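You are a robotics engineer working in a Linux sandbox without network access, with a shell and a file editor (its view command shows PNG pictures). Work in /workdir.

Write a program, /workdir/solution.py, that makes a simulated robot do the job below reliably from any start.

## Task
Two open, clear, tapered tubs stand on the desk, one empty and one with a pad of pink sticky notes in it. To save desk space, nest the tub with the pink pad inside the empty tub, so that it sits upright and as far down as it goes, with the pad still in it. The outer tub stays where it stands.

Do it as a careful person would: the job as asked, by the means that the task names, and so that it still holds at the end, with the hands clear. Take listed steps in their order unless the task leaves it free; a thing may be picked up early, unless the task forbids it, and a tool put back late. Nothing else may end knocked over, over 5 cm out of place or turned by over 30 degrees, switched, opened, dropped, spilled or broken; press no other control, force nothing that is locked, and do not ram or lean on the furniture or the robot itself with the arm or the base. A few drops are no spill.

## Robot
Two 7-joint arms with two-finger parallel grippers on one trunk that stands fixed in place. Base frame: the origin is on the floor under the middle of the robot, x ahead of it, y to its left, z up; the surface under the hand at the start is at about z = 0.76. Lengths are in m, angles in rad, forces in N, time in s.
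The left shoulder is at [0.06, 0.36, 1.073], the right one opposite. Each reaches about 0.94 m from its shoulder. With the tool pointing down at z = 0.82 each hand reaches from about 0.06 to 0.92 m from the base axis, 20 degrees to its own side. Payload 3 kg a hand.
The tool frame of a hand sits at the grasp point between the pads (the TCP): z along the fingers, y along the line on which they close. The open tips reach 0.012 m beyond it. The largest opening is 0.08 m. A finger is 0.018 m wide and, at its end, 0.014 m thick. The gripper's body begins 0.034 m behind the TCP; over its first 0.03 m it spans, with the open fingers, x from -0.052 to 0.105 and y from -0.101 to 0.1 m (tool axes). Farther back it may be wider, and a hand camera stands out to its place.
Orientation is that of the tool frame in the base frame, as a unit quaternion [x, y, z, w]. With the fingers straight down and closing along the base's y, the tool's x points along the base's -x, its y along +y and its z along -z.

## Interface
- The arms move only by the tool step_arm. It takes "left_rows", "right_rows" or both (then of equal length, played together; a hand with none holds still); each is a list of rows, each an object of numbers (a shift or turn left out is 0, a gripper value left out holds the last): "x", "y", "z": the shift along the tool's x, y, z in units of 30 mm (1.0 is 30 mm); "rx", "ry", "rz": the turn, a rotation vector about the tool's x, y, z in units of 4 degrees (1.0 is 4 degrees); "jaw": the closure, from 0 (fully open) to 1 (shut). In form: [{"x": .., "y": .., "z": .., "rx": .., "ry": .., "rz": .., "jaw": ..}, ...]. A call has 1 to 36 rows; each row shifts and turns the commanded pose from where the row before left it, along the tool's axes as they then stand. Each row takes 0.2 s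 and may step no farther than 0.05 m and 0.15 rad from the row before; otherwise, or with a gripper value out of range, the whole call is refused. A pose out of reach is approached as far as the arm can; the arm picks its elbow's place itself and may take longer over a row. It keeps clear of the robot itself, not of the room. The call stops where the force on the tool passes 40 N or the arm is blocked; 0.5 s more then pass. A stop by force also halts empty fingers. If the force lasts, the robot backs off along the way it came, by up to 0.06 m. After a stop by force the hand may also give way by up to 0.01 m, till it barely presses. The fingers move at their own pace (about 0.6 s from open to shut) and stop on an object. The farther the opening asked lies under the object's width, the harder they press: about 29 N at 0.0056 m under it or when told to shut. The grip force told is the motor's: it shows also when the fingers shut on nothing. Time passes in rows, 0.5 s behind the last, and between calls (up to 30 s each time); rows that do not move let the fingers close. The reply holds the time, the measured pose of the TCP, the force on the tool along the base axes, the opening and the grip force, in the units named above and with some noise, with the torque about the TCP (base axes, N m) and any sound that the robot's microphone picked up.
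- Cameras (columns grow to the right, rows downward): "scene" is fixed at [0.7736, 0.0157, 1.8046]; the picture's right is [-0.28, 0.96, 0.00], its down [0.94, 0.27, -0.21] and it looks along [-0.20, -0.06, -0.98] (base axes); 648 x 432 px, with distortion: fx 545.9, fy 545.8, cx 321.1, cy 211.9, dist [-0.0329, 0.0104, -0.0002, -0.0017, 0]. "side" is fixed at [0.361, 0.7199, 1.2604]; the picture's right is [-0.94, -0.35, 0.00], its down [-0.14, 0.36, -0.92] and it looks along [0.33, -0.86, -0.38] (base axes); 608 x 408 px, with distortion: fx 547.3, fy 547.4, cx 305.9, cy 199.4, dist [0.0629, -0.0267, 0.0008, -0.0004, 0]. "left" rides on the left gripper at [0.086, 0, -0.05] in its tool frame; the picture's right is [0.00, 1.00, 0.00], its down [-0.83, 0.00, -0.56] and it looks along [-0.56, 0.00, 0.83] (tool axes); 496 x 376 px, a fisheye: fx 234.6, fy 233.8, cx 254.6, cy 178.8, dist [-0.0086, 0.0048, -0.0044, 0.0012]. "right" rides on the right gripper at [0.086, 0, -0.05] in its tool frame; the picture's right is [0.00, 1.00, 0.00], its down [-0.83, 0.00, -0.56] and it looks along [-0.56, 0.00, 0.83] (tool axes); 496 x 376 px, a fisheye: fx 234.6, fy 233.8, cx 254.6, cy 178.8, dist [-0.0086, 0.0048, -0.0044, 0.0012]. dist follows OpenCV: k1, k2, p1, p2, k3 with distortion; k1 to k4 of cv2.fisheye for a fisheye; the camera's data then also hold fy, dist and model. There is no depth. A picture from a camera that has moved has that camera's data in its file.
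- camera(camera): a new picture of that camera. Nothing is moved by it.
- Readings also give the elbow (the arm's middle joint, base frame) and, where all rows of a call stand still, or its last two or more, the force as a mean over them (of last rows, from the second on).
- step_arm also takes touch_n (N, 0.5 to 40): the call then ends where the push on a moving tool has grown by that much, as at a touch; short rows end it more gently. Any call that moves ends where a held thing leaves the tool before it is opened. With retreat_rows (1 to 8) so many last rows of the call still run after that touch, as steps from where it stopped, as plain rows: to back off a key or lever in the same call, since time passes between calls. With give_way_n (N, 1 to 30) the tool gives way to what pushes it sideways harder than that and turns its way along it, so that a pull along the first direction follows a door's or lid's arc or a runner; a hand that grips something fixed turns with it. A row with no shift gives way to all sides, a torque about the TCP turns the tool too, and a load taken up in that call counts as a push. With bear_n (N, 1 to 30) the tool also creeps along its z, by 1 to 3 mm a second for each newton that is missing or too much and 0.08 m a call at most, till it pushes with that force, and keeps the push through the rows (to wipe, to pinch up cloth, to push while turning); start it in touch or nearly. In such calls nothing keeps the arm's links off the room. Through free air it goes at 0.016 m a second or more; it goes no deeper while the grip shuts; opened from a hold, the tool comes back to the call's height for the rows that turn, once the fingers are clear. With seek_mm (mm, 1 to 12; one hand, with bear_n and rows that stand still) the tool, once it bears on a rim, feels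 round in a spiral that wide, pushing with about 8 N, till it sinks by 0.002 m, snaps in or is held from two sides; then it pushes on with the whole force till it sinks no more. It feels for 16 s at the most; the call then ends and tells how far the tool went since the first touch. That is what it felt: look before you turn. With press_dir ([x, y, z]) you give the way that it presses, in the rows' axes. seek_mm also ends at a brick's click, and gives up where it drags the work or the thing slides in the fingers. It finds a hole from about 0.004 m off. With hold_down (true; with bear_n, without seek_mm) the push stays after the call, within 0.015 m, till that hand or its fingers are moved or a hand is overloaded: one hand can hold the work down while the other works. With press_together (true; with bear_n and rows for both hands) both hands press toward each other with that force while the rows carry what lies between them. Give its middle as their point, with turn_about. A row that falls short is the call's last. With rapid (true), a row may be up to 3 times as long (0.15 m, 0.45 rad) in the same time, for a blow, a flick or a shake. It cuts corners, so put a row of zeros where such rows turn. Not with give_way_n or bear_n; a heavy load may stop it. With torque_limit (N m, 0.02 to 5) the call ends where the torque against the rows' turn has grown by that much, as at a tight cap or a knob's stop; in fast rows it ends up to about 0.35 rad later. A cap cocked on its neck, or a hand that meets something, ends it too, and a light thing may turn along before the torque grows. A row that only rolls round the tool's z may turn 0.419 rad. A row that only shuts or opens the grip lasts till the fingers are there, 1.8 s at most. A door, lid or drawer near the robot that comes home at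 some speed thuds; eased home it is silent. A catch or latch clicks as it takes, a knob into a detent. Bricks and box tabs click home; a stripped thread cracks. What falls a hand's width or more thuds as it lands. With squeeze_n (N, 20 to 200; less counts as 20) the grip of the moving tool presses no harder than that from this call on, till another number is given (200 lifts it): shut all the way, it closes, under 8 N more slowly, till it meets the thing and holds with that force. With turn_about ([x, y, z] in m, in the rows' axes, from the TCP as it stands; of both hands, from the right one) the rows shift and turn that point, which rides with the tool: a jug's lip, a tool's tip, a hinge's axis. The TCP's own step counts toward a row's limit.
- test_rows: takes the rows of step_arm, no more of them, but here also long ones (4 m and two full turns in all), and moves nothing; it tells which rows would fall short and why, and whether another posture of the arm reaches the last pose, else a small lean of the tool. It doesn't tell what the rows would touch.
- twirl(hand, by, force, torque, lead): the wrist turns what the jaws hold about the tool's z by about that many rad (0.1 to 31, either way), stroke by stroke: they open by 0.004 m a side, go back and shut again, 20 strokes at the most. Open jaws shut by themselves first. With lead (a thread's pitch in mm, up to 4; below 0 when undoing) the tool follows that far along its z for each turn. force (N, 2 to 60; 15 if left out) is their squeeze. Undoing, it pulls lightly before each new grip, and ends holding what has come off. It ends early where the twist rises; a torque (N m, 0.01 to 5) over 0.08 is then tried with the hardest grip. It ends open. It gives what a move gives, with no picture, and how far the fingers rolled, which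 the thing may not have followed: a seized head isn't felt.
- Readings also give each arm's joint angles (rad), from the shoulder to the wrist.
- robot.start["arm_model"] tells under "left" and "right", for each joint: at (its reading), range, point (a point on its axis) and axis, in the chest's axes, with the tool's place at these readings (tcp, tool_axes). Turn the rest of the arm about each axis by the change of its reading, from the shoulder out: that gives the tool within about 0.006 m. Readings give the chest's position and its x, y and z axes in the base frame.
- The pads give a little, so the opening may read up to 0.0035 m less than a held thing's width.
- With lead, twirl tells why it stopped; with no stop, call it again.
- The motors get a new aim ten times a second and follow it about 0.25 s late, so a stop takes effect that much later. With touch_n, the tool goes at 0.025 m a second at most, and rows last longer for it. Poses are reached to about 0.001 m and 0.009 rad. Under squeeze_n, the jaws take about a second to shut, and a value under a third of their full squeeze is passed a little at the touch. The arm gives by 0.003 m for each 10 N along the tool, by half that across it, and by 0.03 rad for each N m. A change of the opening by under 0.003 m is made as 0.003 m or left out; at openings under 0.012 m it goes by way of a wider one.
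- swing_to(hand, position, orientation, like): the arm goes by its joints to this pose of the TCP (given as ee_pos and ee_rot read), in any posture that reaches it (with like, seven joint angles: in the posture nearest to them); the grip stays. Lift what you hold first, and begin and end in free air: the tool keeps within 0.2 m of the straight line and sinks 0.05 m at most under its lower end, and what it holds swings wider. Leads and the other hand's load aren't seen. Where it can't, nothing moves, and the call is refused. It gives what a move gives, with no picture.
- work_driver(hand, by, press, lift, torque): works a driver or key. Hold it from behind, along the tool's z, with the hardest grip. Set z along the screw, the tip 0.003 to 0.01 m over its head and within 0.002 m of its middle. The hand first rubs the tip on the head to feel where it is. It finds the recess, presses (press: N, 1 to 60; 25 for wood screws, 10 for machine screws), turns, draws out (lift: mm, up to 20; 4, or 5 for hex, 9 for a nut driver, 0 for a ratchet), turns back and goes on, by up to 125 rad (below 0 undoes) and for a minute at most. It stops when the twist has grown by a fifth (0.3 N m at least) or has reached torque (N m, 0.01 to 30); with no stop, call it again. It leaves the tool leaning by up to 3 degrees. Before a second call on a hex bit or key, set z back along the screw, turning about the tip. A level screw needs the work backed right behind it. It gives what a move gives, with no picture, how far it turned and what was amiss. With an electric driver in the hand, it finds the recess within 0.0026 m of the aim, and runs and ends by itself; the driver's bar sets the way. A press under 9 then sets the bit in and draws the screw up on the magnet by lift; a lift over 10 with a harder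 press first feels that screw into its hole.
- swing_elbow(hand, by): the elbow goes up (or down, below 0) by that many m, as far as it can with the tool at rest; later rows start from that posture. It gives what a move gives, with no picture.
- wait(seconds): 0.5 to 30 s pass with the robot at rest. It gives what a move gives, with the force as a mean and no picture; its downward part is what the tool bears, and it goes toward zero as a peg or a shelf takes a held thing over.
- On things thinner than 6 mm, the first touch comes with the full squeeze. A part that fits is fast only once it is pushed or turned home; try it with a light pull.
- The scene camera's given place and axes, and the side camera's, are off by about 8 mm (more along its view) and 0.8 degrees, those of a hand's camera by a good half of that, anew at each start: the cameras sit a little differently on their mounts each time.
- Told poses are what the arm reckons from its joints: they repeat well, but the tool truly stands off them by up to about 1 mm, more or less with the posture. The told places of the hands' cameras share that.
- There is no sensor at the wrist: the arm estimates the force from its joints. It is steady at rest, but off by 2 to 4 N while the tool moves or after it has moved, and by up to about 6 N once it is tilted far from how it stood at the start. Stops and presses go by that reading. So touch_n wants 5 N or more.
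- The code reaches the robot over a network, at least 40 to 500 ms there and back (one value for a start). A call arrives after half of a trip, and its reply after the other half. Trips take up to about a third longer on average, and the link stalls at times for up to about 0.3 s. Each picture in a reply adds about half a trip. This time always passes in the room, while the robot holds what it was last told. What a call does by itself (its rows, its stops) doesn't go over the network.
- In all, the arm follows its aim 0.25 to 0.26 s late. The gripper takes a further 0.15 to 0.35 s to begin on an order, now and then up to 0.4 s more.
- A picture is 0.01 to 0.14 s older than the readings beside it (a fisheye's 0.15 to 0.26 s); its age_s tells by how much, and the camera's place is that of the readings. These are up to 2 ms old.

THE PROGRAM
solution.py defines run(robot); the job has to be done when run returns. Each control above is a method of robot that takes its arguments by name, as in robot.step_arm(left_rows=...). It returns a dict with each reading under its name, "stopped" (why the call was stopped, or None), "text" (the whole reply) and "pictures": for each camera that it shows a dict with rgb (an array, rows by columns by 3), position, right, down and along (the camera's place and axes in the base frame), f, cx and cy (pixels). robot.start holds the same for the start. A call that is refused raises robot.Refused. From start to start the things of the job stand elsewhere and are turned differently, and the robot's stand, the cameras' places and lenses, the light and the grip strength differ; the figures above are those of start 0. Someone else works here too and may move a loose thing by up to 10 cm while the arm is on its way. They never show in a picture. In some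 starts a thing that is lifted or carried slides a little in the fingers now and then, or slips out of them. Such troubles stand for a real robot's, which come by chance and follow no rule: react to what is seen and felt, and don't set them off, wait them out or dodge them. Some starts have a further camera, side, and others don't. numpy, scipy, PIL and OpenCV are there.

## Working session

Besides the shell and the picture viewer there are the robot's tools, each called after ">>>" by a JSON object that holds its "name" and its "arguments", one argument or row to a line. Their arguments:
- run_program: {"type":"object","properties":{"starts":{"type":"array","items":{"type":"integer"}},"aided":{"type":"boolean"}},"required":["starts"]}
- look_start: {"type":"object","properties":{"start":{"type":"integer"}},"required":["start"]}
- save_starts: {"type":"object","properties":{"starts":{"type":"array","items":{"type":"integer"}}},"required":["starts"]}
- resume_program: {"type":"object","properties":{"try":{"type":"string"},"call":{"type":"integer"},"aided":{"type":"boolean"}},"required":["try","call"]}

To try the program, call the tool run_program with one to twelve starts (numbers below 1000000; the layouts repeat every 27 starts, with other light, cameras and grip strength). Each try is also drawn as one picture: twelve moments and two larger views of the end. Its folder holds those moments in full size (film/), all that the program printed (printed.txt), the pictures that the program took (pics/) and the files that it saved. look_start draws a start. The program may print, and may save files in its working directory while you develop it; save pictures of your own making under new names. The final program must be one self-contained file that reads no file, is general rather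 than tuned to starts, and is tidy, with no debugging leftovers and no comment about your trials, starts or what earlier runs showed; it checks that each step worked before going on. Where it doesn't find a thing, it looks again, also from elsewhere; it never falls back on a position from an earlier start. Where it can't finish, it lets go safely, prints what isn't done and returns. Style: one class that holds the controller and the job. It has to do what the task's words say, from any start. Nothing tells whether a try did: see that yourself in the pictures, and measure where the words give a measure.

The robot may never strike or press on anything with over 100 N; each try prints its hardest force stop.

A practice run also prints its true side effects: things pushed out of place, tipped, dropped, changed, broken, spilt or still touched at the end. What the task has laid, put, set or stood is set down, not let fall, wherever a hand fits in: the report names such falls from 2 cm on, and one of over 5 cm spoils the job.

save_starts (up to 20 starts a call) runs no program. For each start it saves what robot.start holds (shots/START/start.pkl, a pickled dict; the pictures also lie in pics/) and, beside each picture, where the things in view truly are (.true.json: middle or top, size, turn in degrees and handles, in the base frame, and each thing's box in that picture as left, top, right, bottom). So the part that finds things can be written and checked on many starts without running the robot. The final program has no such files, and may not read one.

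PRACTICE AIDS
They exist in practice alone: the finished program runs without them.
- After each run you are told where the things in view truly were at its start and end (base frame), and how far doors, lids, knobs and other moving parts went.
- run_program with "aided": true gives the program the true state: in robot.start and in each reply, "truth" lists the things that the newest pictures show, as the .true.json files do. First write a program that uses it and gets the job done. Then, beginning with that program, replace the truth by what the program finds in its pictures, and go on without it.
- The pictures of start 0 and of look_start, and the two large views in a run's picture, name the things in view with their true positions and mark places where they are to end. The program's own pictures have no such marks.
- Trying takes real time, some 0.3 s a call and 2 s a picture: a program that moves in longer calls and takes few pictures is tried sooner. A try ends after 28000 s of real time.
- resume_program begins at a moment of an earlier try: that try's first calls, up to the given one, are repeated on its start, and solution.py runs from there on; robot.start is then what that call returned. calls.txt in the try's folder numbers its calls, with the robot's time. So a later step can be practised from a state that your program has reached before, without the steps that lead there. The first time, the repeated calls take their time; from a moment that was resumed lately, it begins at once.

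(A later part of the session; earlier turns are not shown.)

```bash
cd /workdir; cat > lst.py <<'E'
import pickle, json, glob
for s in range(40):
    d=pickle.load(open(f'shots/{s}/start.pkl','rb'))
    th={}
    for f in glob.glob(f'shots/{s}/pics/*.true.json'):
        for t in json.load(open(f))['things']:
            th[(t['name'],str(t.get('centre')))]=t
    print(s, [k for k in ('scene','side','left','right') if k in d or k in d.get('pictures',{})], d['left_ee_pos'], d['right_ee_pos'])
    for t in th.values(): print('     ',*[v for k,v in t.items() if k not in('box','tilt')])
E
python3 lst.py
```

```text
0 ['scene', 'side', 'left', 'right'] [0.5757, 0.2789, 1.1278] [0.5807, -0.1763, 1.1505]
      storage box [0.75, 0.2, 0.811] [0.191, 0.171, 0.102] -90.0 [0.76, 0.862]
      storage box [0.697, -0.165, 0.811] [0.191, 0.171, 0.102] 45.0 [0.76, 0.862]
      sticky notes [0.75, 0.2, 0.769] [0.076, 0.076, 0.01] -90.0 [0.764, 0.774]
1 ['scene', 'side', 'left', 'right'] [0.5945, 0.3007, 1.1693] [0.5566, -0.2287, 1.1819]
      storage box [0.75, 0.15, 0.811] [0.191, 0.171, 0.102] -90.0 [0.76, 0.862]
      storage box [0.694, -0.167, 0.811] [0.191, 0.171, 0.102] 17.0 [0.76, 0.862]
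2 ['scene', 'side', 'left', 'right'] [0.4801, 0.1883, 1.1369] [0.575, -0.1832, 1.1792]
      storage box [0.75, 0.15, 0.811] [0.191, 0.171, 0.102] -90.0 [0.76, 0.862]
      storage box [0.711, -0.156, 0.811] [0.191, 0.171, 0.102] 94.0 [0.76, 0.862]
3 ['scene', 'side', 'left', 'right'] [0.5031, 0.1473, 1.1701] [0.5837, -0.3056, 1.1433]
      storage box [0.75, 0.1, 0.811] [0.191, 0.171, 0.102] -90.0 [0.76, 0.862]
      storage box [0.74, -0.338, 0.811] [0.191, 0.171, 0.102] -80.0 [0.76, 0.862]
4 ['scene', 'side', 'left', 'right'] [0.5564, 0.1779, 1.15] [0.544, -0.2766, 1.091]
      storage box [0.65, 0.2, 0.811] [0.191, 0.171, 0.102] -90.0 [0.76, 0.862]
      storage box [0.618, -0.237, 0.811] [0.191, 0.171, 0.102] -107.0 [0.76, 0.862]
      sticky notes [0.65, 0.2, 0.769] [0.076, 0.076, 0.01] -90.0 [0.764, 0.774]
      felt label key [0.846, -0.213, 0.813] [[0.846, -0.213, 0.816]] slides [0.0, 0.0, -1.0] -0.0 [0.0, 0.003]
      brush label key [0.846, -0.18, 0.813] [[0.846, -0.18, 0.816]] slides [0.0, 0.0, -1.0] -0.0 [0.0, 0.003]
      label printer power switch [0.864, -0.206, 0.815] [[0.864, -0.206, 0.816]] slides [0.0, -1.0, 0.0] 0.0 [0.0, 0.014]
      black label key [0.846, -0.147, 0.813] [[0.846, -0.147, 0.816]] slides [0.0, 0.0, -1.0] -0.0 [0.0, 0.003]
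5 ['scene', 'side', 'left', 'right'] [0.5324, 0.175, 1.0807] [0.5383, -0.2555, 1.1817]
      storage box [0.65, 0.2, 0.811] [0.191, 0.171, 0.102] -90.0 [0.76, 0.862]
      storage box [0.587, -0.256, 0.811] [0.191, 0.171, 0.102] -169.0 [0.76, 0.862]
      sticky notes [0.65, 0.2, 0.769] [0.076, 0.076, 0.01] -90.0 [0.764, 0.774]
      brush pen cap [0.804, 0.276, 0.766] [0.01, 0.012, 0.058] 93.0 [0.76, 0.772]
      brush pen cap [0.809, 0.333, 0.766] [0.01, 0.012, 0.058] 87.0 [0.76, 0.772]
6 ['scene', 'side', 'left', 'right'] [0.5632, 0.2367, 1.1659] [0.5851, -0.2082, 1.1507]
      storage box [0.7, 0.2, 0.811] [0.191, 0.171, 0.102] -90.0 [0.76, 0.862]
      storage box [0.626, -0.106, 0.811] [0.191, 0.171, 0.102] -6.0 [0.76, 0.862]
      sticky notes [0.7, 0.2, 0.769] [0.076, 0.076, 0.01] -90.0 [0.764, 0.774]
7 ['scene', 'side', 'left', 'right'] [0.6449, 0.253, 1.1565] [0.5153, -0.2812, 1.1229]
      storage box [0.7, 0.1, 0.811] [0.191, 0.171, 0.102] -90.0 [0.76, 0.862]
      storage box [0.702, -0.265, 0.811] [0.191, 0.171, 0.102] -3.0 [0.76, 0.862]
      fineliner cap [0.896, 0.426, 0.898] [0.01, 0.012, 0.044] 96.0 [0.886, 0.909]
      fineliner cap [0.894, 0.438, 0.898] [0.01, 0.012, 0.044] 93.0 [0.887, 0.909]
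      fineliner cap [0.894, 0.45, 0.898] [0.01, 0.012, 0.044] 88.0 [0.886, 0.91]
      fineliner cap [0.892, 0.462, 0.898] [0.01, 0.012, 0.044] 92.0 [0.887, 0.909]
      fineliner cap [0.893, 0.474, 0.898] [0.01, 0.012, 0.044] 92.0 [0.887, 0.909]
      sticky notes [0.7, 0.1, 0.769] [0.076, 0.076, 0.01] -90.0 [0.764, 0.774]
      lettering pen cap [0.891, 0.428, 0.854] [0.01, 0.012, 0.044] 95.0 [0.842, 0.865]
      fineliner cap [0.893, 0.487, 0.898] [0.01, 0.012, 0.044] 98.0 [0.886, 0.91]
      fineliner cap [0.891, 0.499, 0.898] [0.01, 0.012, 0.044] 98.0 [0.886, 0.91]
      lettering pen cap [0.891, 0.442, 0.853] [0.01, 0.012, 0.044] 98.0 [0.841, 0.865]
      drawing pen cap [0.888, 0.455, 0.854] [0.011, 0.013, 0.044] 91.0 [0.843, 0.866]
      fineliner cap [0.853, 0.271, 0.766] [0.01, 0.012, 0.044] 92.0 [0.759, 0.773]
      drawing pen cap [0.844, 0.325, 0.766] [0.011, 0.013, 0.044] 85.0 [0.759, 0.774]
      drawing pen cap [0.889, 0.47, 0.854] [0.011, 0.013, 0.044] 91.0 [0.842, 0.866]
8 ['scene', 'side', 'left', 'right'] [0.5433, 0.156, 1.1656] [0.4728, -0.2819, 1.1228]
      storage box [0.75, 0.1, 0.811] [0.191, 0.171, 0.102] -90.0 [0.76, 0.862]
      storage box [0.716, -0.295, 0.811] [0.191, 0.171, 0.102] 141.0 [0.76, 0.862]
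9 ['scene', 'side', 'left', 'right'] [0.5933, 0.2071, 1.0917] [0.5327, -0.2341, 1.0957]
      storage box [0.65, 0.2, 0.811] [0.191, 0.171, 0.102] -90.0 [0.76, 0.862]
      storage box [0.616, -0.293, 0.811] [0.191, 0.171, 0.102] -6.0 [0.76, 0.862]
      sticky notes [0.65, 0.2, 0.769] [0.076, 0.076, 0.01] -90.0 [0.764, 0.774]
      brush pen cap [0.804, 0.276, 0.766] [0.01, 0.012, 0.058] 93.0 [0.76, 0.772]
      brush pen cap [0.809, 0.333, 0.766] [0.01, 0.012, 0.058] 87.0 [0.76, 0.772]
      fineliner cap [0.803, 0.371, 0.766] [0.01, 0.012, 0.044] 92.0 [0.759, 0.773]
      felt label key [0.846, -0.213, 0.813] [[0.846, -0.213, 0.816]] slides [0.0, 0.0, -1.0] -0.0 [0.0, 0.003]
      brush label key [0.846, -0.18, 0.813] [[0.846, -0.18, 0.816]] slides [0.0, 0.0, -1.0] -0.0 [0.0, 0.003]
      black label key [0.846, -0.147, 0.813] [[0.846, -0.147, 0.816]] slides [0.0, 0.0, -1.0] -0.0 [0.0, 0.003]
      label printer power switch [0.864, -0.206, 0.815] [[0.864, -0.206, 0.816]] slides [0.0, -1.0, 0.0] 0.0 [0.0, 0.014]
      drawing pen cap [0.794, 0.425, 0.766] [0.011, 0.013, 0.044] 85.0 [0.759, 0.774]
      fineliner cap [0.846, 0.526, 0.898] [0.01, 0.012, 0.044] 96.0 [0.886, 0.909]
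10 ['scene', 'side', 'left', 'right'] [0.6648, 0.1139, 1.1612] [0.5332, -0.3905, 1.1657]
      storage box [0.65, 0.1, 0.811] [0.191, 0.171, 0.102] -90.0 [0.76, 0.862]
      storage box [0.623, -0.311, 0.811] [0.191, 0.171, 0.102] 177.0 [0.76, 0.862]
      sticky notes [0.65, 0.1, 0.769] [0.076, 0.076, 0.01] -90.0 [0.764, 0.774]
      brush pen cap [0.804, 0.177, 0.766] [0.01, 0.012, 0.058] 93.0 [0.76, 0.772]
      brush pen cap [0.809, 0.233, 0.766] [0.01, 0.012, 0.058] 87.0 [0.76, 0.772]
      fineliner cap [0.846, 0.426, 0.898] [0.01, 0.012, 0.044] 96.0 [0.886, 0.909]
      fineliner cap [0.803, 0.271, 0.766] [0.01, 0.012, 0.044] 92.0 [0.759, 0.773]
11 ['scene', 'side', 'left', 'right'] [0.529, 0.2339, 1.1775] [0.5602, -0.2136, 1.0799]
      storage box [0.65, 0.2, 0.811] [0.191, 0.171, 0.102] -90.0 [0.76, 0.862]
      storage box [0.596, -0.223, 0.811] [0.191, 0.171, 0.102] -161.0 [0.76, 0.862]
      felt label key [0.846, -0.213, 0.813] [[0.846, -0.213, 0.816]] slides [0.0, 0.0, -1.0] -0.0 [0.0, 0.003]
      brush label key [0.846, -0.18, 0.813] [[0.846, -0.18, 0.816]] slides [0.0, 0.0, -1.0] -0.0 [0.0, 0.003]
      black label key [0.846, -0.147, 0.813] [[0.846, -0.147, 0.816]] slides [0.0, 0.0, -1.0] -0.0 [0.0, 0.003]
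      label printer power switch [0.864, -0.206, 0.815] [[0.864, -0.206, 0.816]] slides [0.0, -1.0, 0.0] 0.0 [0.0, 0.014]
      sticky notes [0.65, 0.2, 0.769] [0.076, 0.076, 0.01] -90.0 [0.764, 0.774]
      label printer [0.895, -0.18, 0.785] [0.116, 0.15, 0.05] -90.0 [0.76, 0.81]
12 ['scene', 'side', 'left', 'right'] [0.5246, 0.1591, 1.1531] [0.6059, -0.3429, 1.1458]
      storage box [0.7, 0.15, 0.811] [0.191, 0.171, 0.102] -90.0 [0.76, 0.862]
      storage box [0.641, -0.193, 0.811] [0.191, 0.171, 0.102] -47.0 [0.76, 0.862]
      sticky notes [0.7, 0.15, 0.769] [0.076, 0.076, 0.01] -90.0 [0.764, 0.774]
      felt label key [0.896, -0.263, 0.813] [[0.896, -0.263, 0.816]] slides [0.0, 0.0, -1.0] -0.0 [0.0, 0.003]
13 ['scene', 'side', 'left', 'right'] [0.6117, 0.1959, 1.1752] [0.4539, -0.251, 1.1327]
      storage box [0.7, 0.15, 0.811] [0.191, 0.171, 0.102] -90.0 [0.76, 0.862]
      storage box [0.66, -0.188, 0.811] [0.191, 0.171, 0.102] -131.0 [0.76, 0.862]
      sticky notes [0.7, 0.15, 0.769] [0.076, 0.076, 0.01] -90.0 [0.764, 0.774]
14 ['scene', 'side', 'left', 'right'] [0.5204, 0.1215, 1.1304] [0.5012, -0.3851, 1.0849]
      storage box [0.7, 0.1, 0.811] [0.191, 0.171, 0.102] -90.0 [0.76, 0.862]
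      storage box [0.672, -0.353, 0.811] [0.191, 0.171, 0.102] 118.0 [0.76, 0.862]
      sticky notes [0.7, 0.1, 0.769] [0.076, 0.076, 0.01] -90.0 [0.764, 0.774]
15 ['scene', 'side', 'left', 'right'] [0.4752, 0.2386, 1.1015] [0.5825, -0.24, 1.1144]
      storage box [0.65, 0.2, 0.811] [0.191, 0.171, 0.102] -90.0 [0.76, 0.862]
      storage box [0.599, -0.1, 0.811] [0.191, 0.171, 0.102] 30.0 [0.76, 0.862]
      sticky notes [0.65, 0.2, 0.769] [0.076, 0.076, 0.01] -90.0 [0.764, 0.774]
      felt label key [0.846, -0.213, 0.813] [[0.846, -0.213, 0.816]] slides [0.0, 0.0, -1.0] -0.0 [0.0, 0.003]
      brush label key [0.846, -0.18, 0.813] [[0.846, -0.18, 0.816]] slides [0.0, 0.0, -1.0] -0.0 [0.0, 0.003]
      black label key [0.846, -0.147, 0.813] [[0.846, -0.147, 0.816]] slides [0.0, 0.0, -1.0] -0.0 [0.0, 0.003]
      label printer power switch [0.864, -0.206, 0.815] [[0.864, -0.206, 0.816]] slides [0.0, -1.0, 0.0] 0.0 [0.0, 0.014]
16 ['scene', 'side', 'left', 'right'] [0.6329, 0.258, 1.1356] [0.4933, -0.2238, 1.1825]
      storage box [0.7, 0.15, 0.811] [0.191, 0.171, 0.102] -90.0 [0.76, 0.862]
      storage box [0.648, -0.231, 0.811] [0.191, 0.171, 0.102] 0.0 [0.76, 0.862]
      sticky notes [0.7, 0.15, 0.769] [0.076, 0.076, 0.01] -90.0 [0.764, 0.774]
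      fineliner cap [0.896, 0.476, 0.898] [0.01, 0.012, 0.044] 96.0 [0.886, 0.909]
      fineliner cap [0.894, 0.488, 0.898] [0.01, 0.012, 0.044] 93.0 [0.887, 0.909]
      fineliner cap [0.894, 0.5, 0.898] [0.01, 0.012, 0.044] 88.0 [0.886, 0.91]
      brush pen cap [0.854, 0.226, 0.766] [0.01, 0.012, 0.058] 93.0 [0.76, 0.772]
      fineliner cap [0.892, 0.512, 0.898] [0.01, 0.012, 0.044] 92.0 [0.887, 0.909]
      brush pen cap [0.859, 0.283, 0.766] [0.01, 0.012, 0.058] 87.0 [0.76, 0.772]
      fineliner cap [0.853, 0.321, 0.766] [0.01, 0.012, 0.044] 92.0 [0.759, 0.773]
      lettering pen cap [0.891, 0.477, 0.854] [0.01, 0.012, 0.044] 95.0 [0.842, 0.865]
      fineliner cap [0.893, 0.524, 0.898] [0.01, 0.012, 0.044] 92.0 [0.887, 0.909]
      drawing pen cap [0.844, 0.375, 0.766] [0.011, 0.013, 0.044] 85.0 [0.759, 0.774]
      lettering pen cap [0.892, 0.492, 0.853] [0.01, 0.012, 0.044] 98.0 [0.841, 0.865]
      fineliner cap [0.893, 0.537, 0.898] [0.01, 0.012, 0.044] 98.0 [0.886, 0.91]
17 ['scene', 'side', 'left', 'right'] [0.614, 0.1829, 1.1527] [0.4473, -0.2608, 1.167]
      storage box [0.7, 0.15, 0.811] [0.191, 0.171, 0.102] -90.0 [0.76, 0.862]
      storage box [0.652, -0.305, 0.811] [0.191, 0.171, 0.102] 41.0 [0.76, 0.862]
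      sticky notes [0.7, 0.15, 0.769] [0.076, 0.076, 0.01] -90.0 [0.764, 0.774]
18 ['scene', 'side', 'left', 'right'] [0.5927, 0.2814, 1.0884] [0.5047, -0.2274, 1.0989]
      storage box [0.7, 0.15, 0.811] [0.191, 0.171, 0.102] -90.0 [0.76, 0.862]
      storage box [0.675, -0.194, 0.811] [0.191, 0.171, 0.102] -106.0 [0.76, 0.862]
      sticky notes [0.7, 0.15, 0.769] [0.076, 0.076, 0.01] -90.0 [0.764, 0.774]
      fineliner cap [0.896, 0.476, 0.898] [0.01, 0.012, 0.044] 96.0 [0.886, 0.909]
      fineliner cap [0.894, 0.488, 0.898] [0.01, 0.012, 0.044] 93.0 [0.887, 0.909]
      fineliner cap [0.853, 0.321, 0.766] [0.01, 0.012, 0.044] 92.0 [0.759, 0.773]
      fineliner cap [0.894, 0.5, 0.898] [0.01, 0.012, 0.044] 88.0 [0.886, 0.91]
      brush pen cap [0.859, 0.283, 0.766] [0.01, 0.012, 0.058] 87.0 [0.76, 0.772]
      brush pen cap [0.854, 0.226, 0.766] [0.01, 0.012, 0.058] 93.0 [0.76, 0.772]
      drawing pen cap [0.844, 0.375, 0.766] [0.011, 0.013, 0.044] 85.0 [0.759, 0.774]
      fineliner cap [0.892, 0.512, 0.898] [0.01, 0.012, 0.044] 92.0 [0.887, 0.909]
      lettering pen cap [0.891, 0.477, 0.854] [0.01, 0.012, 0.044] 95.0 [0.842, 0.865]
      drawing pen cap [0.852, 0.396, 0.766] [0.011, 0.013, 0.044] 94.0 [0.759, 0.774]
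      fineliner cap [0.893, 0.524, 0.898] [0.01, 0.012, 0.044] 92.0 [0.887, 0.909]
      lettering pen cap [0.892, 0.492, 0.853] [0.01, 0.012, 0.044] 98.0 [0.841, 0.865]
      fineliner cap [0.893, 0.537, 0.898] [0.01, 0.012, 0.044] 98.0 [0.886, 0.91]
19 ['scene', 'side', 'left', 'right'] [0.6547, 0.2163, 1.0876] [0.5808, -0.2467, 1.1525]
      storage box [0.65, 0.2, 0.811] [0.191, 0.171, 0.102] -90.0 [0.76, 0.862]
      storage box [0.615, -0.269, 0.811] [0.191, 0.171, 0.102] -49.0 [0.76, 0.862]
      sticky notes [0.65, 0.2, 0.769] [0.076, 0.076, 0.01] -90.0 [0.764, 0.774]
      brush pen cap [0.804, 0.276, 0.766] [0.01, 0.012, 0.058] 93.0 [0.76, 0.772]
      brush pen cap [0.809, 0.333, 0.766] [0.01, 0.012, 0.058] 87.0 [0.76, 0.772]
      fineliner cap [0.803, 0.371, 0.766] [0.01, 0.012, 0.044] 92.0 [0.759, 0.773]
      brush pen [0.88, 0.28, 0.766] [0.011, 0.011, 0.17] 93.0 [0.76, 0.771]
      drawing pen cap [0.794, 0.425, 0.766] [0.011, 0.013, 0.044] 85.0 [0.759, 0.774]
      fineliner cap [0.846, 0.526, 0.898] [0.01, 0.012, 0.044] 96.0 [0.886, 0.909]
      fineliner [0.857, 0.373, 0.765] [0.01, 0.01, 0.119] 92.0 [0.759, 0.771]
      fineliner cap [0.844, 0.538, 0.898] [0.01, 0.012, 0.044] 93.0 [0.887, 0.909]
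      brush pen [0.885, 0.329, 0.766] [0.011, 0.011, 0.17] 87.0 [0.76, 0.771]
      drawing pen cap [0.802, 0.446, 0.766] [0.011, 0.013, 0.044] 94.0 [0.759, 0.774]
      fineliner cap [0.844, 0.55, 0.898] [0.01, 0.012, 0.044] 88.0 [0.886, 0.91]
      lettering pen cap [0.841, 0.527, 0.854] [0.01, 0.012, 0.044] 95.0 [0.842, 0.865]
      felt label key [0.846, -0.213, 0.813] [[0.846, -0.213, 0.816]] slides [0.0, 0.0, -1.0] -0.0 [0.0, 0.003]
20 ['scene', 'side', 'left', 'right'] [0.5685, 0.2437, 1.0779] [0.6203, -0.2984, 1.1684]
      storage box [0.7, 0.15, 0.811] [0.191, 0.171, 0.102] -90.0 [0.76, 0.862]
      storage box [0.669, -0.26, 0.811] [0.191, 0.171, 0.102] 142.0 [0.76, 0.862]
      sticky notes [0.7, 0.15, 0.769] [0.076, 0.076, 0.01] -90.0 [0.764, 0.774]
      brush pen cap [0.854, 0.226, 0.766] [0.01, 0.012, 0.058] 93.0 [0.76, 0.772]
      brush pen cap [0.859, 0.283, 0.766] [0.01, 0.012, 0.058] 87.0 [0.76, 0.772]
      fineliner cap [0.853, 0.321, 0.766] [0.01, 0.012, 0.044] 92.0 [0.759, 0.773]
      drawing pen cap [0.844, 0.375, 0.766] [0.011, 0.013, 0.044] 85.0 [0.759, 0.774]
      fineliner cap [0.896, 0.476, 0.898] [0.01, 0.012, 0.044] 96.0 [0.886, 0.909]
      fineliner cap [0.894, 0.488, 0.898] [0.01, 0.012, 0.044] 93.0 [0.887, 0.909]
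      drawing pen cap [0.852, 0.396, 0.766] [0.011, 0.013, 0.044] 94.0 [0.759, 0.774]
      fineliner cap [0.894, 0.5, 0.898] [0.01, 0.012, 0.044] 88.0 [0.886, 0.91]
21 ['scene', 'side', 'left', 'right'] [0.5076, 0.3257, 1.0955] [0.5177, -0.1869, 1.1154]
      storage box [0.75, 0.2, 0.811] [0.191, 0.171, 0.102] -90.0 [0.76, 0.862]
      storage box [0.689, -0.097, 0.811] [0.191, 0.171, 0.102] 4.0 [0.76, 0.862]
      sticky notes [0.75, 0.2, 0.769] [0.076, 0.076, 0.01] -90.0 [0.764, 0.774]
22 ['scene', 'side', 'left', 'right'] [0.5822, 0.1564, 1.1267] [0.4399, -0.2813, 1.0758]
      storage box [0.75, 0.15, 0.811] [0.191, 0.171, 0.102] -90.0 [0.76, 0.862]
      storage box [0.699, -0.364, 0.811] [0.191, 0.171, 0.102] -103.0 [0.76, 0.862]
      sticky notes [0.75, 0.15, 0.769] [0.076, 0.076, 0.01] -90.0 [0.764, 0.774]
23 ['scene', 'side', 'left', 'right'] [0.4949, 0.1577, 1.1645] [0.6177, -0.3153, 1.143]
      storage box [0.65, 0.15, 0.811] [0.191, 0.171, 0.102] -90.0 [0.76, 0.862]
      storage box [0.637, -0.312, 0.811] [0.191, 0.171, 0.102] 104.0 [0.76, 0.862]
      felt label key [0.846, -0.263, 0.813] [[0.846, -0.263, 0.816]] slides [0.0, 0.0, -1.0] -0.0 [0.0, 0.003]
      brush label key [0.846, -0.23, 0.813] [[0.846, -0.23, 0.816]] slides [0.0, 0.0, -1.0] -0.0 [0.0, 0.003]
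      label printer power switch [0.864, -0.256, 0.815] [[0.864, -0.256, 0.816]] slides [0.0, -1.0, 0.0] 0.0 [0.0, 0.014]
      black label key [0.846, -0.197, 0.813] [[0.846, -0.197, 0.816]] slides [0.0, 0.0, -1.0] -0.0 [0.0, 0.003]
      sticky notes [0.65, 0.15, 0.769] [0.076, 0.076, 0.01] -90.0 [0.764, 0.774]
24 ['scene', 'side', 'left', 'right'] [0.5817, 0.3542, 1.147] [0.6179, -0.2122, 1.1654]
      storage box [0.75, 0.2, 0.811] [0.191, 0.171, 0.102] -90.0 [0.76, 0.862]
      storage box [0.706, -0.092, 0.811] [0.191, 0.171, 0.102] -165.0 [0.76, 0.862]
      sticky notes [0.75, 0.2, 0.769] [0.076, 0.076, 0.01] -90.0 [0.764, 0.774]
25 ['scene', 'side', 'left', 'right'] [0.614, 0.1321, 1.0896] [0.5038, -0.2817, 1.1679]
      storage box [0.65, 0.1, 0.811] [0.191, 0.171, 0.102] -90.0 [0.76, 0.862]
      storage box [0.6, -0.311, 0.811] [0.191, 0.171, 0.102] 161.0 [0.76, 0.862]
      sticky notes [0.65, 0.1, 0.769] [0.076, 0.076, 0.01] -90.0 [0.764, 0.774]
      brush pen cap [0.804, 0.176, 0.766] [0.01, 0.012, 0.058] 93.0 [0.76, 0.772]
      brush pen cap [0.809, 0.233, 0.766] [0.01, 0.012, 0.058] 87.0 [0.76, 0.772]
      fineliner cap [0.803, 0.271, 0.766] [0.01, 0.012, 0.044] 92.0 [0.759, 0.773]
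      drawing pen cap [0.794, 0.325, 0.766] [0.011, 0.013, 0.044] 85.0 [0.759, 0.774]
      fineliner cap [0.846, 0.426, 0.898] [0.01, 0.012, 0.044] 96.0 [0.886, 0.909]
      fineliner cap [0.844, 0.438, 0.898] [0.01, 0.012, 0.044] 93.0 [0.887, 0.909]
      drawing pen cap [0.802, 0.346, 0.766] [0.011, 0.013, 0.044] 94.0 [0.759, 0.774]
      brush pen [0.88, 0.18, 0.766] [0.011, 0.011, 0.17] 93.0 [0.76, 0.771]
      fineliner [0.857, 0.273, 0.765] [0.01, 0.01, 0.119] 92.0 [0.759, 0.771]
      fineliner cap [0.844, 0.45, 0.898] [0.01, 0.012, 0.044] 88.0 [0.886, 0.91]
      lettering pen cap [0.841, 0.427, 0.854] [0.01, 0.012, 0.044] 95.0 [0.842, 0.865]
      brush pen [0.885, 0.229, 0.766] [0.011, 0.011, 0.17] 87.0 [0.76, 0.771]
      fineliner cap [0.842, 0.462, 0.898] [0.01, 0.012, 0.044] 92.0 [0.887, 0.909]
26 ['scene', 'side', 'left', 'right'] [0.6423, 0.2069, 1.1275] [0.5792, -0.3775, 1.1613]
      storage box [0.7, 0.1, 0.811] [0.191, 0.171, 0.102] -90.0 [0.76, 0.862]
      storage box [0.647, -0.339, 0.811] [0.191, 0.171, 0.102] -105.0 [0.76, 0.862]
      sticky notes [0.7, 0.1, 0.769] [0.076, 0.076, 0.01] -90.0 [0.764, 0.774]
      fineliner cap [0.896, 0.426, 0.898] [0.01, 0.012, 0.044] 96.0 [0.886, 0.909]
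      fineliner cap [0.894, 0.438, 0.898] [0.01, 0.012, 0.044] 93.0 [0.887, 0.909]
      fineliner cap [0.894, 0.45, 0.898] [0.01, 0.012, 0.044] 88.0 [0.886, 0.91]
      brush pen cap [0.854, 0.176, 0.766] [0.01, 0.012, 0.058] 93.0 [0.76, 0.772]
      brush pen cap [0.859, 0.233, 0.766] [0.01, 0.012, 0.058] 87.0 [0.76, 0.772]
      fineliner cap [0.853, 0.271, 0.766] [0.01, 0.012, 0.044] 92.0 [0.759, 0.773]
      fineliner cap [0.892, 0.462, 0.898] [0.01, 0.012, 0.044] 92.0 [0.887, 0.909]
      lettering pen cap [0.891, 0.427, 0.854] [0.01, 0.012, 0.044] 95.0 [0.842, 0.865]
      drawing pen cap [0.844, 0.325, 0.766] [0.011, 0.013, 0.044] 85.0 [0.759, 0.774]
      fineliner cap [0.893, 0.474, 0.898] [0.01, 0.012, 0.044] 92.0 [0.887, 0.909]
      lettering pen cap [0.891, 0.442, 0.853] [0.01, 0.012, 0.044] 98.0 [0.841, 0.865]
      fineliner cap [0.893, 0.487, 0.898] [0.01, 0.012, 0.044] 98.0 [0.886, 0.91]
      drawing pen cap [0.852, 0.346, 0.766] [0.011, 0.013, 0.044] 94.0 [0.759, 0.774]
27 ['scene', 'side', 'left', 'right'] [0.5676, 0.2205, 1.1215] [0.6457, -0.1887, 1.0943]
      storage box [0.75, 0.2, 0.811] [0.191, 0.171, 0.102] -90.0 [0.76, 0.862]
      storage box [0.697, -0.165, 0.811] [0.191, 0.171, 0.102] 45.0 [0.76, 0.862]
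      sticky notes [0.75, 0.2, 0.769] [0.076, 0.076, 0.01] -90.0 [0.764, 0.774]
      brush label key [0.946, -0.18, 0.813] [[0.946, -0.18, 0.816]] slides [0.0, 0.0, -1.0] -0.0 [0.0, 0.003]
      felt label key [0.946, -0.213, 0.813] [[0.946, -0.213, 0.816]] slides [0.0, 0.0, -1.0] -0.0 [0.0, 0.003]
      black label key [0.946, -0.147, 0.813] [[0.946, -0.147, 0.816]] slides [0.0, 0.0, -1.0] -0.0 [0.0, 0.003]
      label printer power switch [0.964, -0.206, 0.815] [[0.964, -0.206, 0.816]] slides [0.0, -1.0, 0.0] 0.0 [0.0, 0.014]
28 ['scene', 'side', 'left', 'right'] [0.5584, 0.2799, 1.1671] [0.4798, -0.2632, 1.1066]
      storage box [0.75, 0.15, 0.811] [0.191, 0.171, 0.102] -90.0 [0.76, 0.862]
      storage box [0.694, -0.167, 0.811] [0.191, 0.171, 0.102] 17.0 [0.76, 0.862]
29 ['scene', 'side', 'left', 'right'] [0.5518, 0.1962, 1.0868] [0.5519, -0.2295, 1.0883]
      storage box [0.75, 0.15, 0.811] [0.191, 0.171, 0.102] -90.0 [0.76, 0.862]
      storage box [0.711, -0.156, 0.811] [0.191, 0.171, 0.102] 94.0 [0.76, 0.862]
      sticky notes [0.75, 0.15, 0.769] [0.076, 0.076, 0.01] -90.0 [0.764, 0.774]
30 ['scene', 'side', 'left', 'right'] [0.5585, 0.1386, 1.1447] [0.4847, -0.2422, 1.1494]
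      storage box [0.75, 0.1, 0.811] [0.191, 0.171, 0.102] -90.0 [0.76, 0.862]
      storage box [0.74, -0.338, 0.811] [0.191, 0.171, 0.102] -80.0 [0.76, 0.862]
      sticky notes [0.75, 0.1, 0.769] [0.076, 0.076, 0.01] -90.0 [0.764, 0.774]
31 ['scene', 'side', 'left', 'right'] [0.5856, 0.2771, 1.1733] [0.5919, -0.2159, 1.1546]
      storage box [0.65, 0.2, 0.811] [0.191, 0.171, 0.102] -90.0 [0.76, 0.862]
      storage box [0.618, -0.237, 0.811] [0.191, 0.171, 0.102] -107.0 [0.76, 0.862]
      sticky notes [0.65, 0.2, 0.769] [0.076, 0.076, 0.01] -90.0 [0.764, 0.774]
      felt label key [0.846, -0.213, 0.813] [[0.846, -0.213, 0.816]] slides [0.0, 0.0, -1.0] -0.0 [0.0, 0.003]
      brush label key [0.846, -0.18, 0.813] [[0.846, -0.18, 0.816]] slides [0.0, 0.0, -1.0] -0.0 [0.0, 0.003]
      black label key [0.846, -0.147, 0.813] [[0.846, -0.147, 0.816]] slides [0.0, 0.0, -1.0] -0.0 [0.0, 0.003]
      label printer power switch [0.864, -0.206, 0.815] [[0.864, -0.206, 0.816]] slides [0.0, -1.0, 0.0] 0.0 [0.0, 0.014]
32 ['scene', 'side', 'left', 'right'] [0.5862, 0.252, 1.0753] [0.5542, -0.2307, 1.0874]
      storage box [0.65, 0.2, 0.811] [0.191, 0.171, 0.102] -90.0 [0.76, 0.862]
      storage box [0.587, -0.256, 0.811] [0.191, 0.171, 0.102] -169.0 [0.76, 0.862]
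      sticky notes [0.65, 0.2, 0.769] [0.076, 0.076, 0.01] -90.0 [0.764, 0.774]
      brush pen cap [0.804, 0.276, 0.766] [0.01, 0.012, 0.058] 93.0 [0.76, 0.772]
      brush pen cap [0.809, 0.333, 0.766] [0.01, 0.012, 0.058] 87.0 [0.76, 0.772]
      fineliner cap [0.803, 0.371, 0.766] [0.01, 0.012, 0.044] 92.0 [0.759, 0.773]
      felt label key [0.846, -0.213, 0.813] [[0.846, -0.213, 0.816]] slides [0.0, 0.0, -1.0] -0.0 [0.0, 0.003]
      brush label key [0.846, -0.18, 0.813] [[0.846, -0.18, 0.816]] slides [0.0, 0.0, -1.0] -0.0 [0.0, 0.003]
      black label key [0.846, -0.147, 0.813] [[0.846, -0.147, 0.816]] slides [0.0, 0.0, -1.0] -0.0 [0.0, 0.003]
      drawing pen cap [0.794, 0.425, 0.766] [0.011, 0.013, 0.044] 85.0 [0.759, 0.774]
      label printer power switch [0.864, -0.206, 0.815] [[0.864, -0.206, 0.816]] slides [0.0, -1.0, 0.0] 0.0 [0.0, 0.014]
      fineliner cap [0.846, 0.526, 0.898] [0.01, 0.012, 0.044] 96.0 [0.886, 0.909]
      fineliner cap [0.844, 0.538, 0.898] [0.01, 0.012, 0.044] 93.0 [0.887, 0.909]
      drawing pen cap [0.802, 0.446, 0.766] [0.011, 0.013, 0.044] 94.0 [0.759, 0.774]
      fineliner cap [0.844, 0.55, 0.898] [0.01, 0.012, 0.044] 88.0 [0.886, 0.91]
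      lettering pen cap [0.841, 0.527, 0.854] [0.01, 0.012, 0.044] 95.0 [0.842, 0.865]
33 ['scene', 'side', 'left', 'right'] [0.5546, 0.3161, 1.1384] [0.5017, -0.1841, 1.1806]
      storage box [0.7, 0.2, 0.811] [0.191, 0.171, 0.102] -90.0 [0.76, 0.862]
      storage box [0.626, -0.106, 0.811] [0.191, 0.171, 0.102] -6.0 [0.76, 0.862]
      sticky notes [0.7, 0.2, 0.769] [0.076, 0.076, 0.01] -90.0 [0.764, 0.774]
34 ['scene', 'side', 'left', 'right'] [0.509, 0.1816, 1.178] [0.4258, -0.2872, 1.1075]
      storage box [0.7, 0.1, 0.811] [0.191, 0.171, 0.102] -90.0 [0.76, 0.862]
      storage box [0.702, -0.265, 0.811] [0.191, 0.171, 0.102] -3.0 [0.76, 0.862]
35 ['scene', 'side', 'left', 'right'] [0.6771, 0.1701, 1.0939] [0.5695, -0.3641, 1.1395]
      storage box [0.75, 0.1, 0.811] [0.191, 0.171, 0.102] -90.0 [0.76, 0.862]
      storage box [0.716, -0.295, 0.811] [0.191, 0.171, 0.102] 141.0 [0.76, 0.862]
      sticky notes [0.75, 0.1, 0.769] [0.076, 0.076, 0.01] -90.0 [0.764, 0.774]
      brush pen cap [0.904, 0.176, 0.766] [0.01, 0.012, 0.058] 93.0 [0.76, 0.772]
      brush pen cap [0.909, 0.233, 0.766] [0.01, 0.012, 0.058] 87.0 [0.76, 0.772]
      fineliner cap [0.903, 0.271, 0.766] [0.01, 0.012, 0.044] 92.0 [0.759, 0.773]
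      fineliner cap [0.946, 0.426, 0.898] [0.01, 0.012, 0.044] 96.0 [0.886, 0.909]
      drawing pen cap [0.894, 0.325, 0.766] [0.011, 0.013, 0.044] 85.0 [0.759, 0.774]
      fineliner cap [0.944, 0.438, 0.898] [0.01, 0.012, 0.044] 93.0 [0.887, 0.909]
      fineliner cap [0.944, 0.45, 0.898] [0.01, 0.012, 0.044] 88.0 [0.886, 0.91]
      drawing pen cap [0.902, 0.346, 0.766] [0.011, 0.013, 0.044] 94.0 [0.759, 0.774]
      lettering pen cap [0.941, 0.427, 0.854] [0.01, 0.012, 0.044] 95.0 [0.842, 0.865]
      fineliner cap [0.942, 0.462, 0.898] [0.01, 0.012, 0.044] 92.0 [0.887, 0.909]
      lettering pen cap [0.941, 0.442, 0.853] [0.01, 0.012, 0.044] 98.0 [0.841, 0.865]
      fineliner cap [0.943, 0.474, 0.898] [0.01, 0.012, 0.044] 92.0 [0.887, 0.909]
36 ['scene', 'side', 'left', 'right'] [0.533, 0.1953, 1.0965] [0.5735, -0.2502, 1.0851]
      storage box [0.65, 0.2, 0.811] [0.191, 0.171, 0.102] -90.0 [0.76, 0.862]
      storage box [0.616, -0.293, 0.811] [0.191, 0.171, 0.102] -6.0 [0.76, 0.862]
      sticky notes [0.65, 0.2, 0.769] [0.076, 0.076, 0.01] -90.0 [0.764, 0.774]
      felt label key [0.846, -0.213, 0.813] [[0.846, -0.213, 0.816]] slides [0.0, 0.0, -1.0] -0.0 [0.0, 0.003]
      brush label key [0.846, -0.18, 0.813] [[0.846, -0.18, 0.816]] slides [0.0, 0.0, -1.0] -0.0 [0.0, 0.003]
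      black label key [0.846, -0.147, 0.813] [[0.846, -0.147, 0.816]] slides [0.0, 0.0, -1.0] -0.0 [0.0, 0.003]
      label printer power switch [0.864, -0.206, 0.815] [[0.864, -0.206, 0.816]] slides [0.0, -1.0, 0.0] 0.0 [0.0, 0.014]
      brush pen cap [0.804, 0.276, 0.766] [0.01, 0.012, 0.058] 93.0 [0.76, 0.772]
      label printer [0.895, -0.18, 0.785] [0.116, 0.15, 0.05] -90.0 [0.76, 0.81]
37 ['scene', 'side', 'left', 'right'] [0.5105, 0.1578, 1.0973] [0.56, -0.3572, 1.101]
      storage box [0.65, 0.1, 0.811] [0.191, 0.171, 0.102] -90.0 [0.76, 0.862]
      storage box [0.623, -0.311, 0.811] [0.191, 0.171, 0.102] 177.0 [0.76, 0.862]
      sticky notes [0.65, 0.1, 0.769] [0.076, 0.076, 0.01] -90.0 [0.764, 0.774]
      felt label key [0.846, -0.313, 0.813] [[0.846, -0.313, 0.816]] slides [0.0, 0.0, -1.0] -0.0 [0.0, 0.003]
      brush label key [0.846, -0.28, 0.813] [[0.846, -0.28, 0.816]] slides [0.0, 0.0, -1.0] -0.0 [0.0, 0.003]
      black label key [0.846, -0.247, 0.813] [[0.846, -0.247, 0.816]] slides [0.0, 0.0, -1.0] -0.0 [0.0, 0.003]
      label printer power switch [0.864, -0.306, 0.815] [[0.864, -0.306, 0.816]] slides [0.0, -1.0, 0.0] 0.0 [0.0, 0.014]
      brush pen cap [0.804, 0.176, 0.766] [0.01, 0.012, 0.058] 93.0 [0.76, 0.772]
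38 ['scene', 'side', 'left', 'right'] [0.6048, 0.208, 1.0768] [0.4913, -0.1922, 1.1044]
      storage box [0.65, 0.2, 0.811] [0.191, 0.171, 0.102] -90.0 [0.76, 0.862]
      storage box [0.596, -0.223, 0.811] [0.191, 0.171, 0.102] -161.0 [0.76, 0.862]
      sticky notes [0.65, 0.2, 0.769] [0.076, 0.076, 0.01] -90.0 [0.764, 0.774]
      brush pen cap [0.804, 0.277, 0.766] [0.01, 0.012, 0.058] 93.0 [0.76, 0.772]
      brush pen cap [0.809, 0.333, 0.766] [0.01, 0.012, 0.058] 87.0 [0.76, 0.772]
      fineliner cap [0.803, 0.371, 0.766] [0.01, 0.012, 0.044] 92.0 [0.759, 0.773]
      drawing pen cap [0.794, 0.425, 0.766] [0.011, 0.013, 0.044] 85.0 [0.759, 0.774]
      brush pen [0.88, 0.281, 0.766] [0.011, 0.011, 0.17] 93.0 [0.76, 0.771]
      fineliner cap [0.846, 0.526, 0.898] [0.01, 0.012, 0.044] 96.0 [0.886, 0.909]
      drawing pen cap [0.802, 0.447, 0.766] [0.011, 0.013, 0.044] 94.0 [0.759, 0.774]
      fineliner [0.857, 0.373, 0.765] [0.01, 0.01, 0.119] 92.0 [0.759, 0.771]
      fineliner cap [0.844, 0.538, 0.898] [0.01, 0.012, 0.044] 93.0 [0.887, 0.909]
      brush pen [0.885, 0.329, 0.766] [0.011, 0.011, 0.17] 87.0 [0.76, 0.771]
39 ['scene', 'side', 'left', 'right'] [0.5064, 0.2039, 1.1814] [0.5359, -0.3024, 1.1486]
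      storage box [0.7, 0.15, 0.811] [0.191, 0.171, 0.102] -90.0 [0.76, 0.862]
      storage box [0.641, -0.193, 0.811] [0.191, 0.171, 0.102] -47.0 [0.76, 0.862]
```

```bash
cd /workdir; mkdir -p v; cat > mont.py <<'E'
import pickle, numpy as np, cv2, sys
def load(s):
    d=pickle.load(open(f'shots/{s}/start.pkl','rb'))
    return d.get('pictures',d)
cam=sys.argv[1]; ss=[int(a) for a in sys.argv[3:]]
ims=[]
for s in ss:
    p=load(s)[cam]; im=cv2.resize(p['rgb'][:,:,::-1],(486,324),interpolation=cv2.INTER_AREA).copy()
    cv2.putText(im,str(s),(5,20),0,0.7,(0,255,255),2); ims.append(im)
n=4
while len(ims)%n: ims.append(ims[0]*0)
cv2.imwrite(sys.argv[2],np.vstack([np.hstack(ims[i:i+n]) for i in range(0,len(ims),n)]))
E
python3 mont.py scene v/m1.png $(seq 0 15); python3 - <<'E'
import pickle,numpy as np
for s in range(0,40,3):
    d=pickle.load(open(f'/workdir/shots/{s}/start.pkl','rb')); d=d.get('pictures',d)
    print(s,[(c,d[c]['rgb'].shape[:2],d[c]['f'],d[c]['model'],list(np.round(d[c]['position'],2).tolist()) if c in('scene','side') else '') for c in ('scene','side','left')])
E
```

```text
0 [('scene', (432, 648), 545.9, 'radial', [0.77, 0.02, 1.8]), ('side', (408, 608), 547.3, 'radial', [0.36, 0.72, 1.26]), ('left', (376, 496), 234.6, 'fisheye', '')]
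3 [('scene', (432, 648), 546.8, 'radial', [0.88, -0.02, 1.8]), ('side', (408, 608), 547.3, 'radial', [0.25, -0.81, 1.23]), ('left', (376, 496), 234.6, 'fisheye', '')]
6 [('scene', (432, 648), 567.4, 'radial', [0.65, -0.04, 1.75]), ('side', (408, 608), 547.3, 'radial', [0.87, -0.98, 1.31]), ('left', (376, 496), 234.6, 'fisheye', '')]
9 [('scene', (432, 648), 567.4, 'radial', [0.88, -0.0, 1.78]), ('side', (408, 608), 547.3, 'radial', [0.18, -0.77, 1.23]), ('left', (376, 496), 234.6, 'fisheye', '')]
12 [('scene', (432, 648), 536.5, 'radial', [0.53, -0.16, 1.79]), ('side', (408, 608), 547.3, 'radial', [0.11, 0.57, 1.16]), ('left', (376, 496), 234.6, 'fisheye', '')]
15 [('scene', (432, 648), 543.8, 'radial', [0.43, -0.09, 1.76]), ('side', (408, 608), 496.5, 'radial', [0.8, -0.67, 1.23]), ('left', (376, 496), 234.6, 'fisheye', '')]
18 [('scene', (432, 648), 567.4, 'radial', [0.6, -0.08, 1.81]), ('side', (408, 608), 547.3, 'radial', [0.79, 0.77, 1.13]), ('left', (376, 496), 234.6, 'fisheye', '')]
21 [('scene', (432, 648), 504.8, 'radial', [0.84, -0.08, 1.73]), ('side', (408, 608), 547.3, 'radial', [0.15, -0.5, 1.15]), ('left', (376, 496), 234.6, 'fisheye', '')]
24 [('scene', (432, 648), 567.4, 'radial', [0.51, -0.1, 1.76]), ('side', (408, 608), 547.3, 'radial', [1.03, 0.73, 1.22]), ('left', (376, 496), 234.6, 'fisheye', '')]
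27 [('scene', (432, 648), 499.7, 'radial', [0.59, 0.15, 1.8]), ('side', (408, 608), 547.3, 'radial', [1.15, -0.99, 1.34]), ('left', (376, 496), 234.6, 'fisheye', '')]
30 [('scene', (432, 648), 567.4, 'radial', [0.76, -0.11, 1.83]), ('side', (408, 608), 547.3, 'radial', [0.09, -0.68, 1.24]), ('left', (376, 496), 234.6, 'fisheye', '')]
33 [('scene', (432, 648), 508.9, 'radial', [0.78, 0.06, 1.74]), ('side', (408, 608), 547.3, 'radial', [-0.04, 0.89, 1.42]), ('left', (376, 496), 234.6, 'fisheye', '')]
36 [('scene', (432, 648), 428.4, 'radial', [0.66, -0.29, 1.81]), ('side', (408, 608), 547.3, 'radial', [0.04, 0.57, 1.27]), ('left', (376, 496), 234.6, 'fisheye', '')]
39 [('scene', (432, 648), 562.8, 'radial', [0.52, -0.05, 1.8]), ('side', (408, 608), 547.3, 'radial', [0.25, 0.67, 1.16]), ('left', (376, 496), 234.6, 'fisheye', '')]
```

View /workdir/v/m1.png

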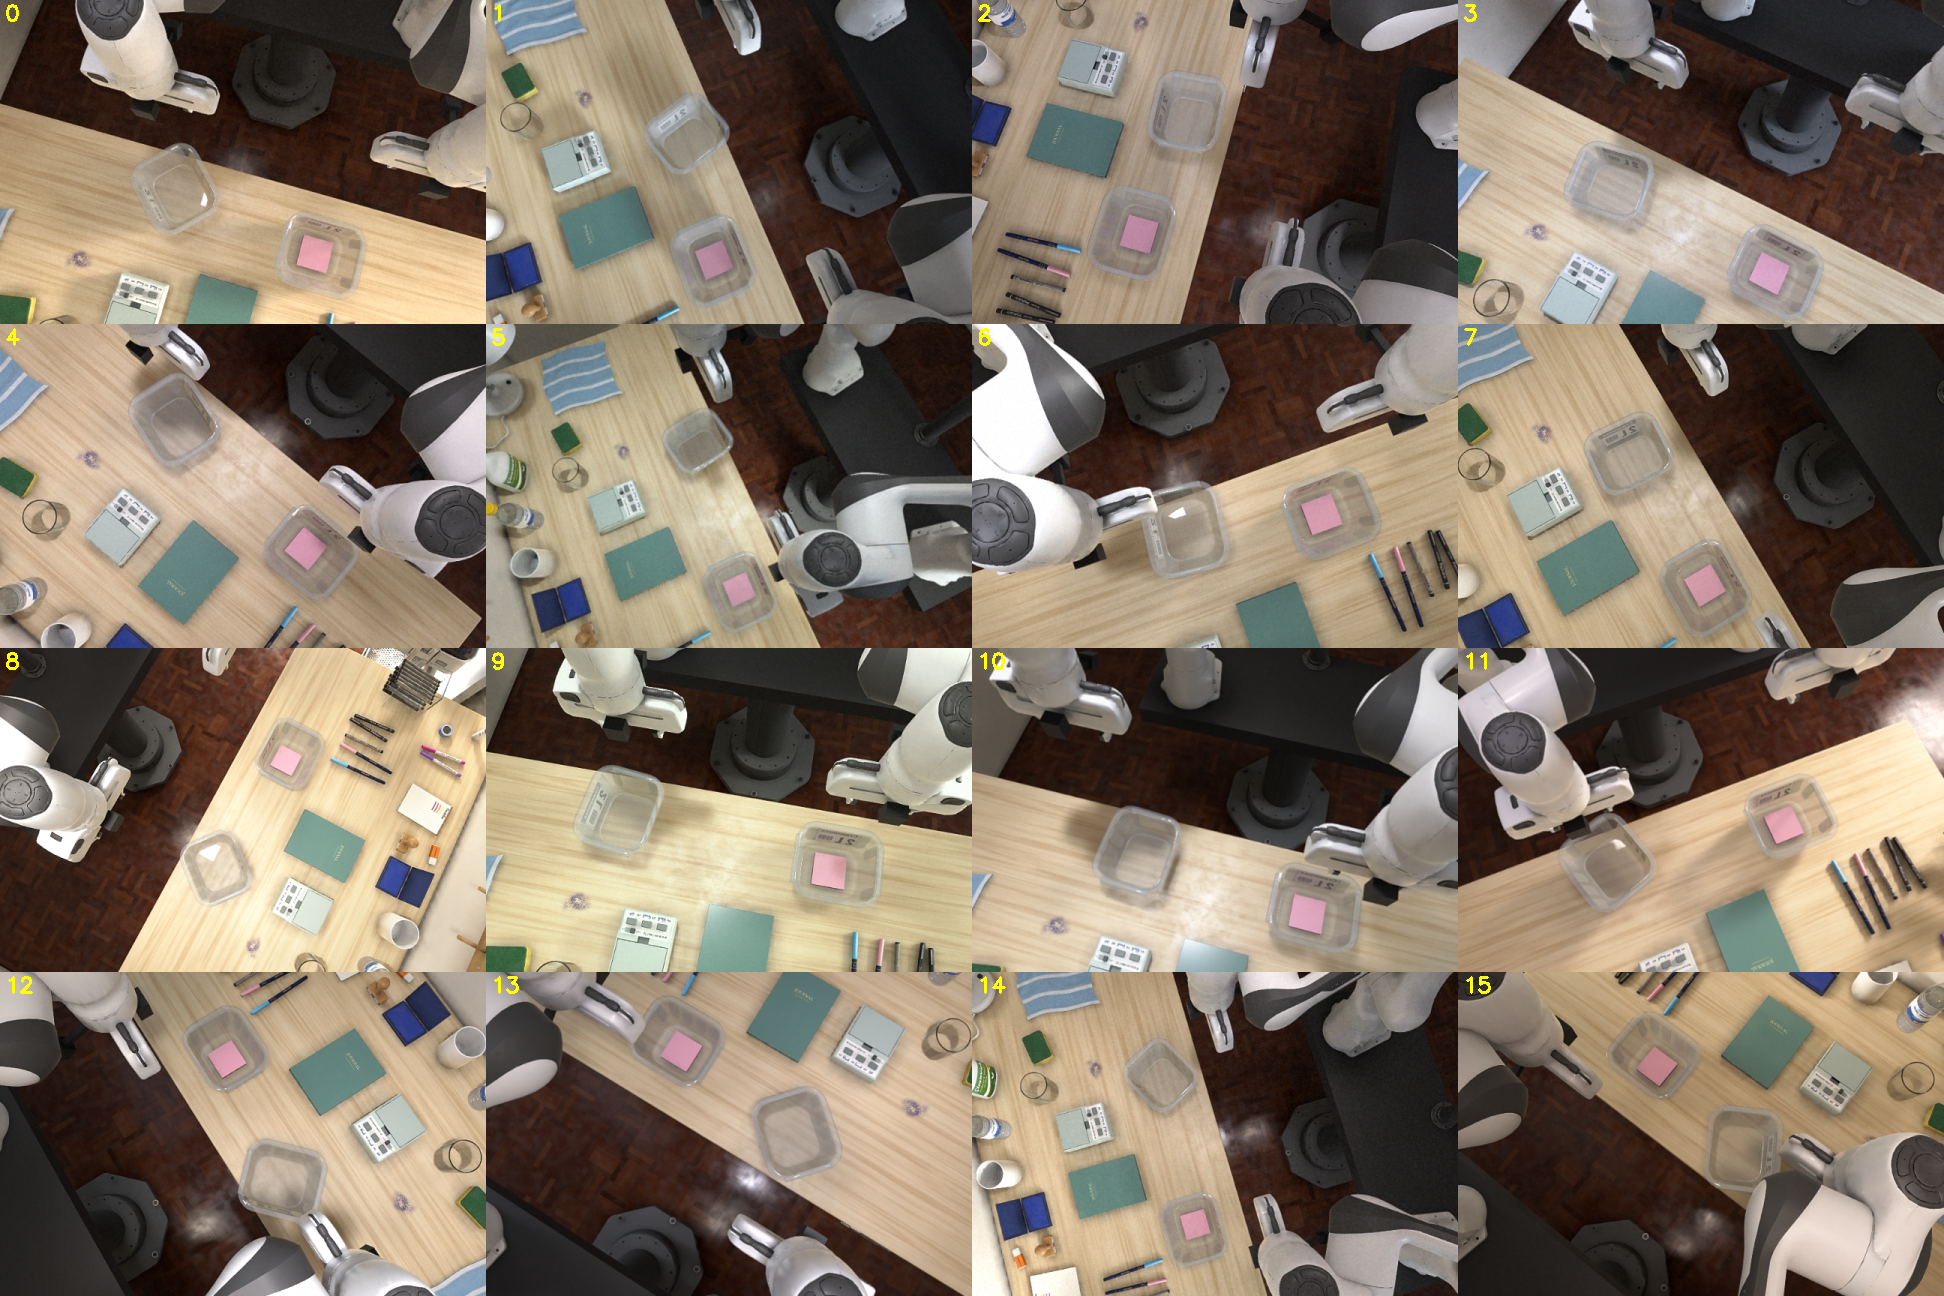

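```bash
cd /workdir; cat > crop.py <<'E'
import pickle, numpy as np, cv2, sys, json
def load(s):
    d=pickle.load(open(f'shots/{s}/start.pkl','rb'))
    return d.get('pictures',d)
ims=[]
for s in [0,1,3,7,9,15,21,18]:
    p=load(s)['side']
    for t in json.load(open(f'shots/{s}/pics/000_side.true.json'))['things']:
        if t['name']!='storage box': continue
        l,tp,r,b=t['box']
        if r-l<110: continue
        c=((l+r)//2,(tp+b)//2); h=max(r-l,b-tp)//2+5
        M=np.array([[240/h,0,240-c[0]*240/h],[0,240/h,200-c[1]*240/h]])
        ims.append(cv2.warpAffine(p['rgb'][:,:,::-1],M,(480,400),flags=cv2.INTER_CUBIC))
ims=ims[:9]; print(len(ims))
n=3
while len(ims)%n: ims.append(ims[0]*0)
cv2.imwrite('v/c1.png',np.vstack([np.hstack(ims[i:i+n]) for i in range(0,len(ims),n)]))
E
python3 crop.py
```

```text
9
```

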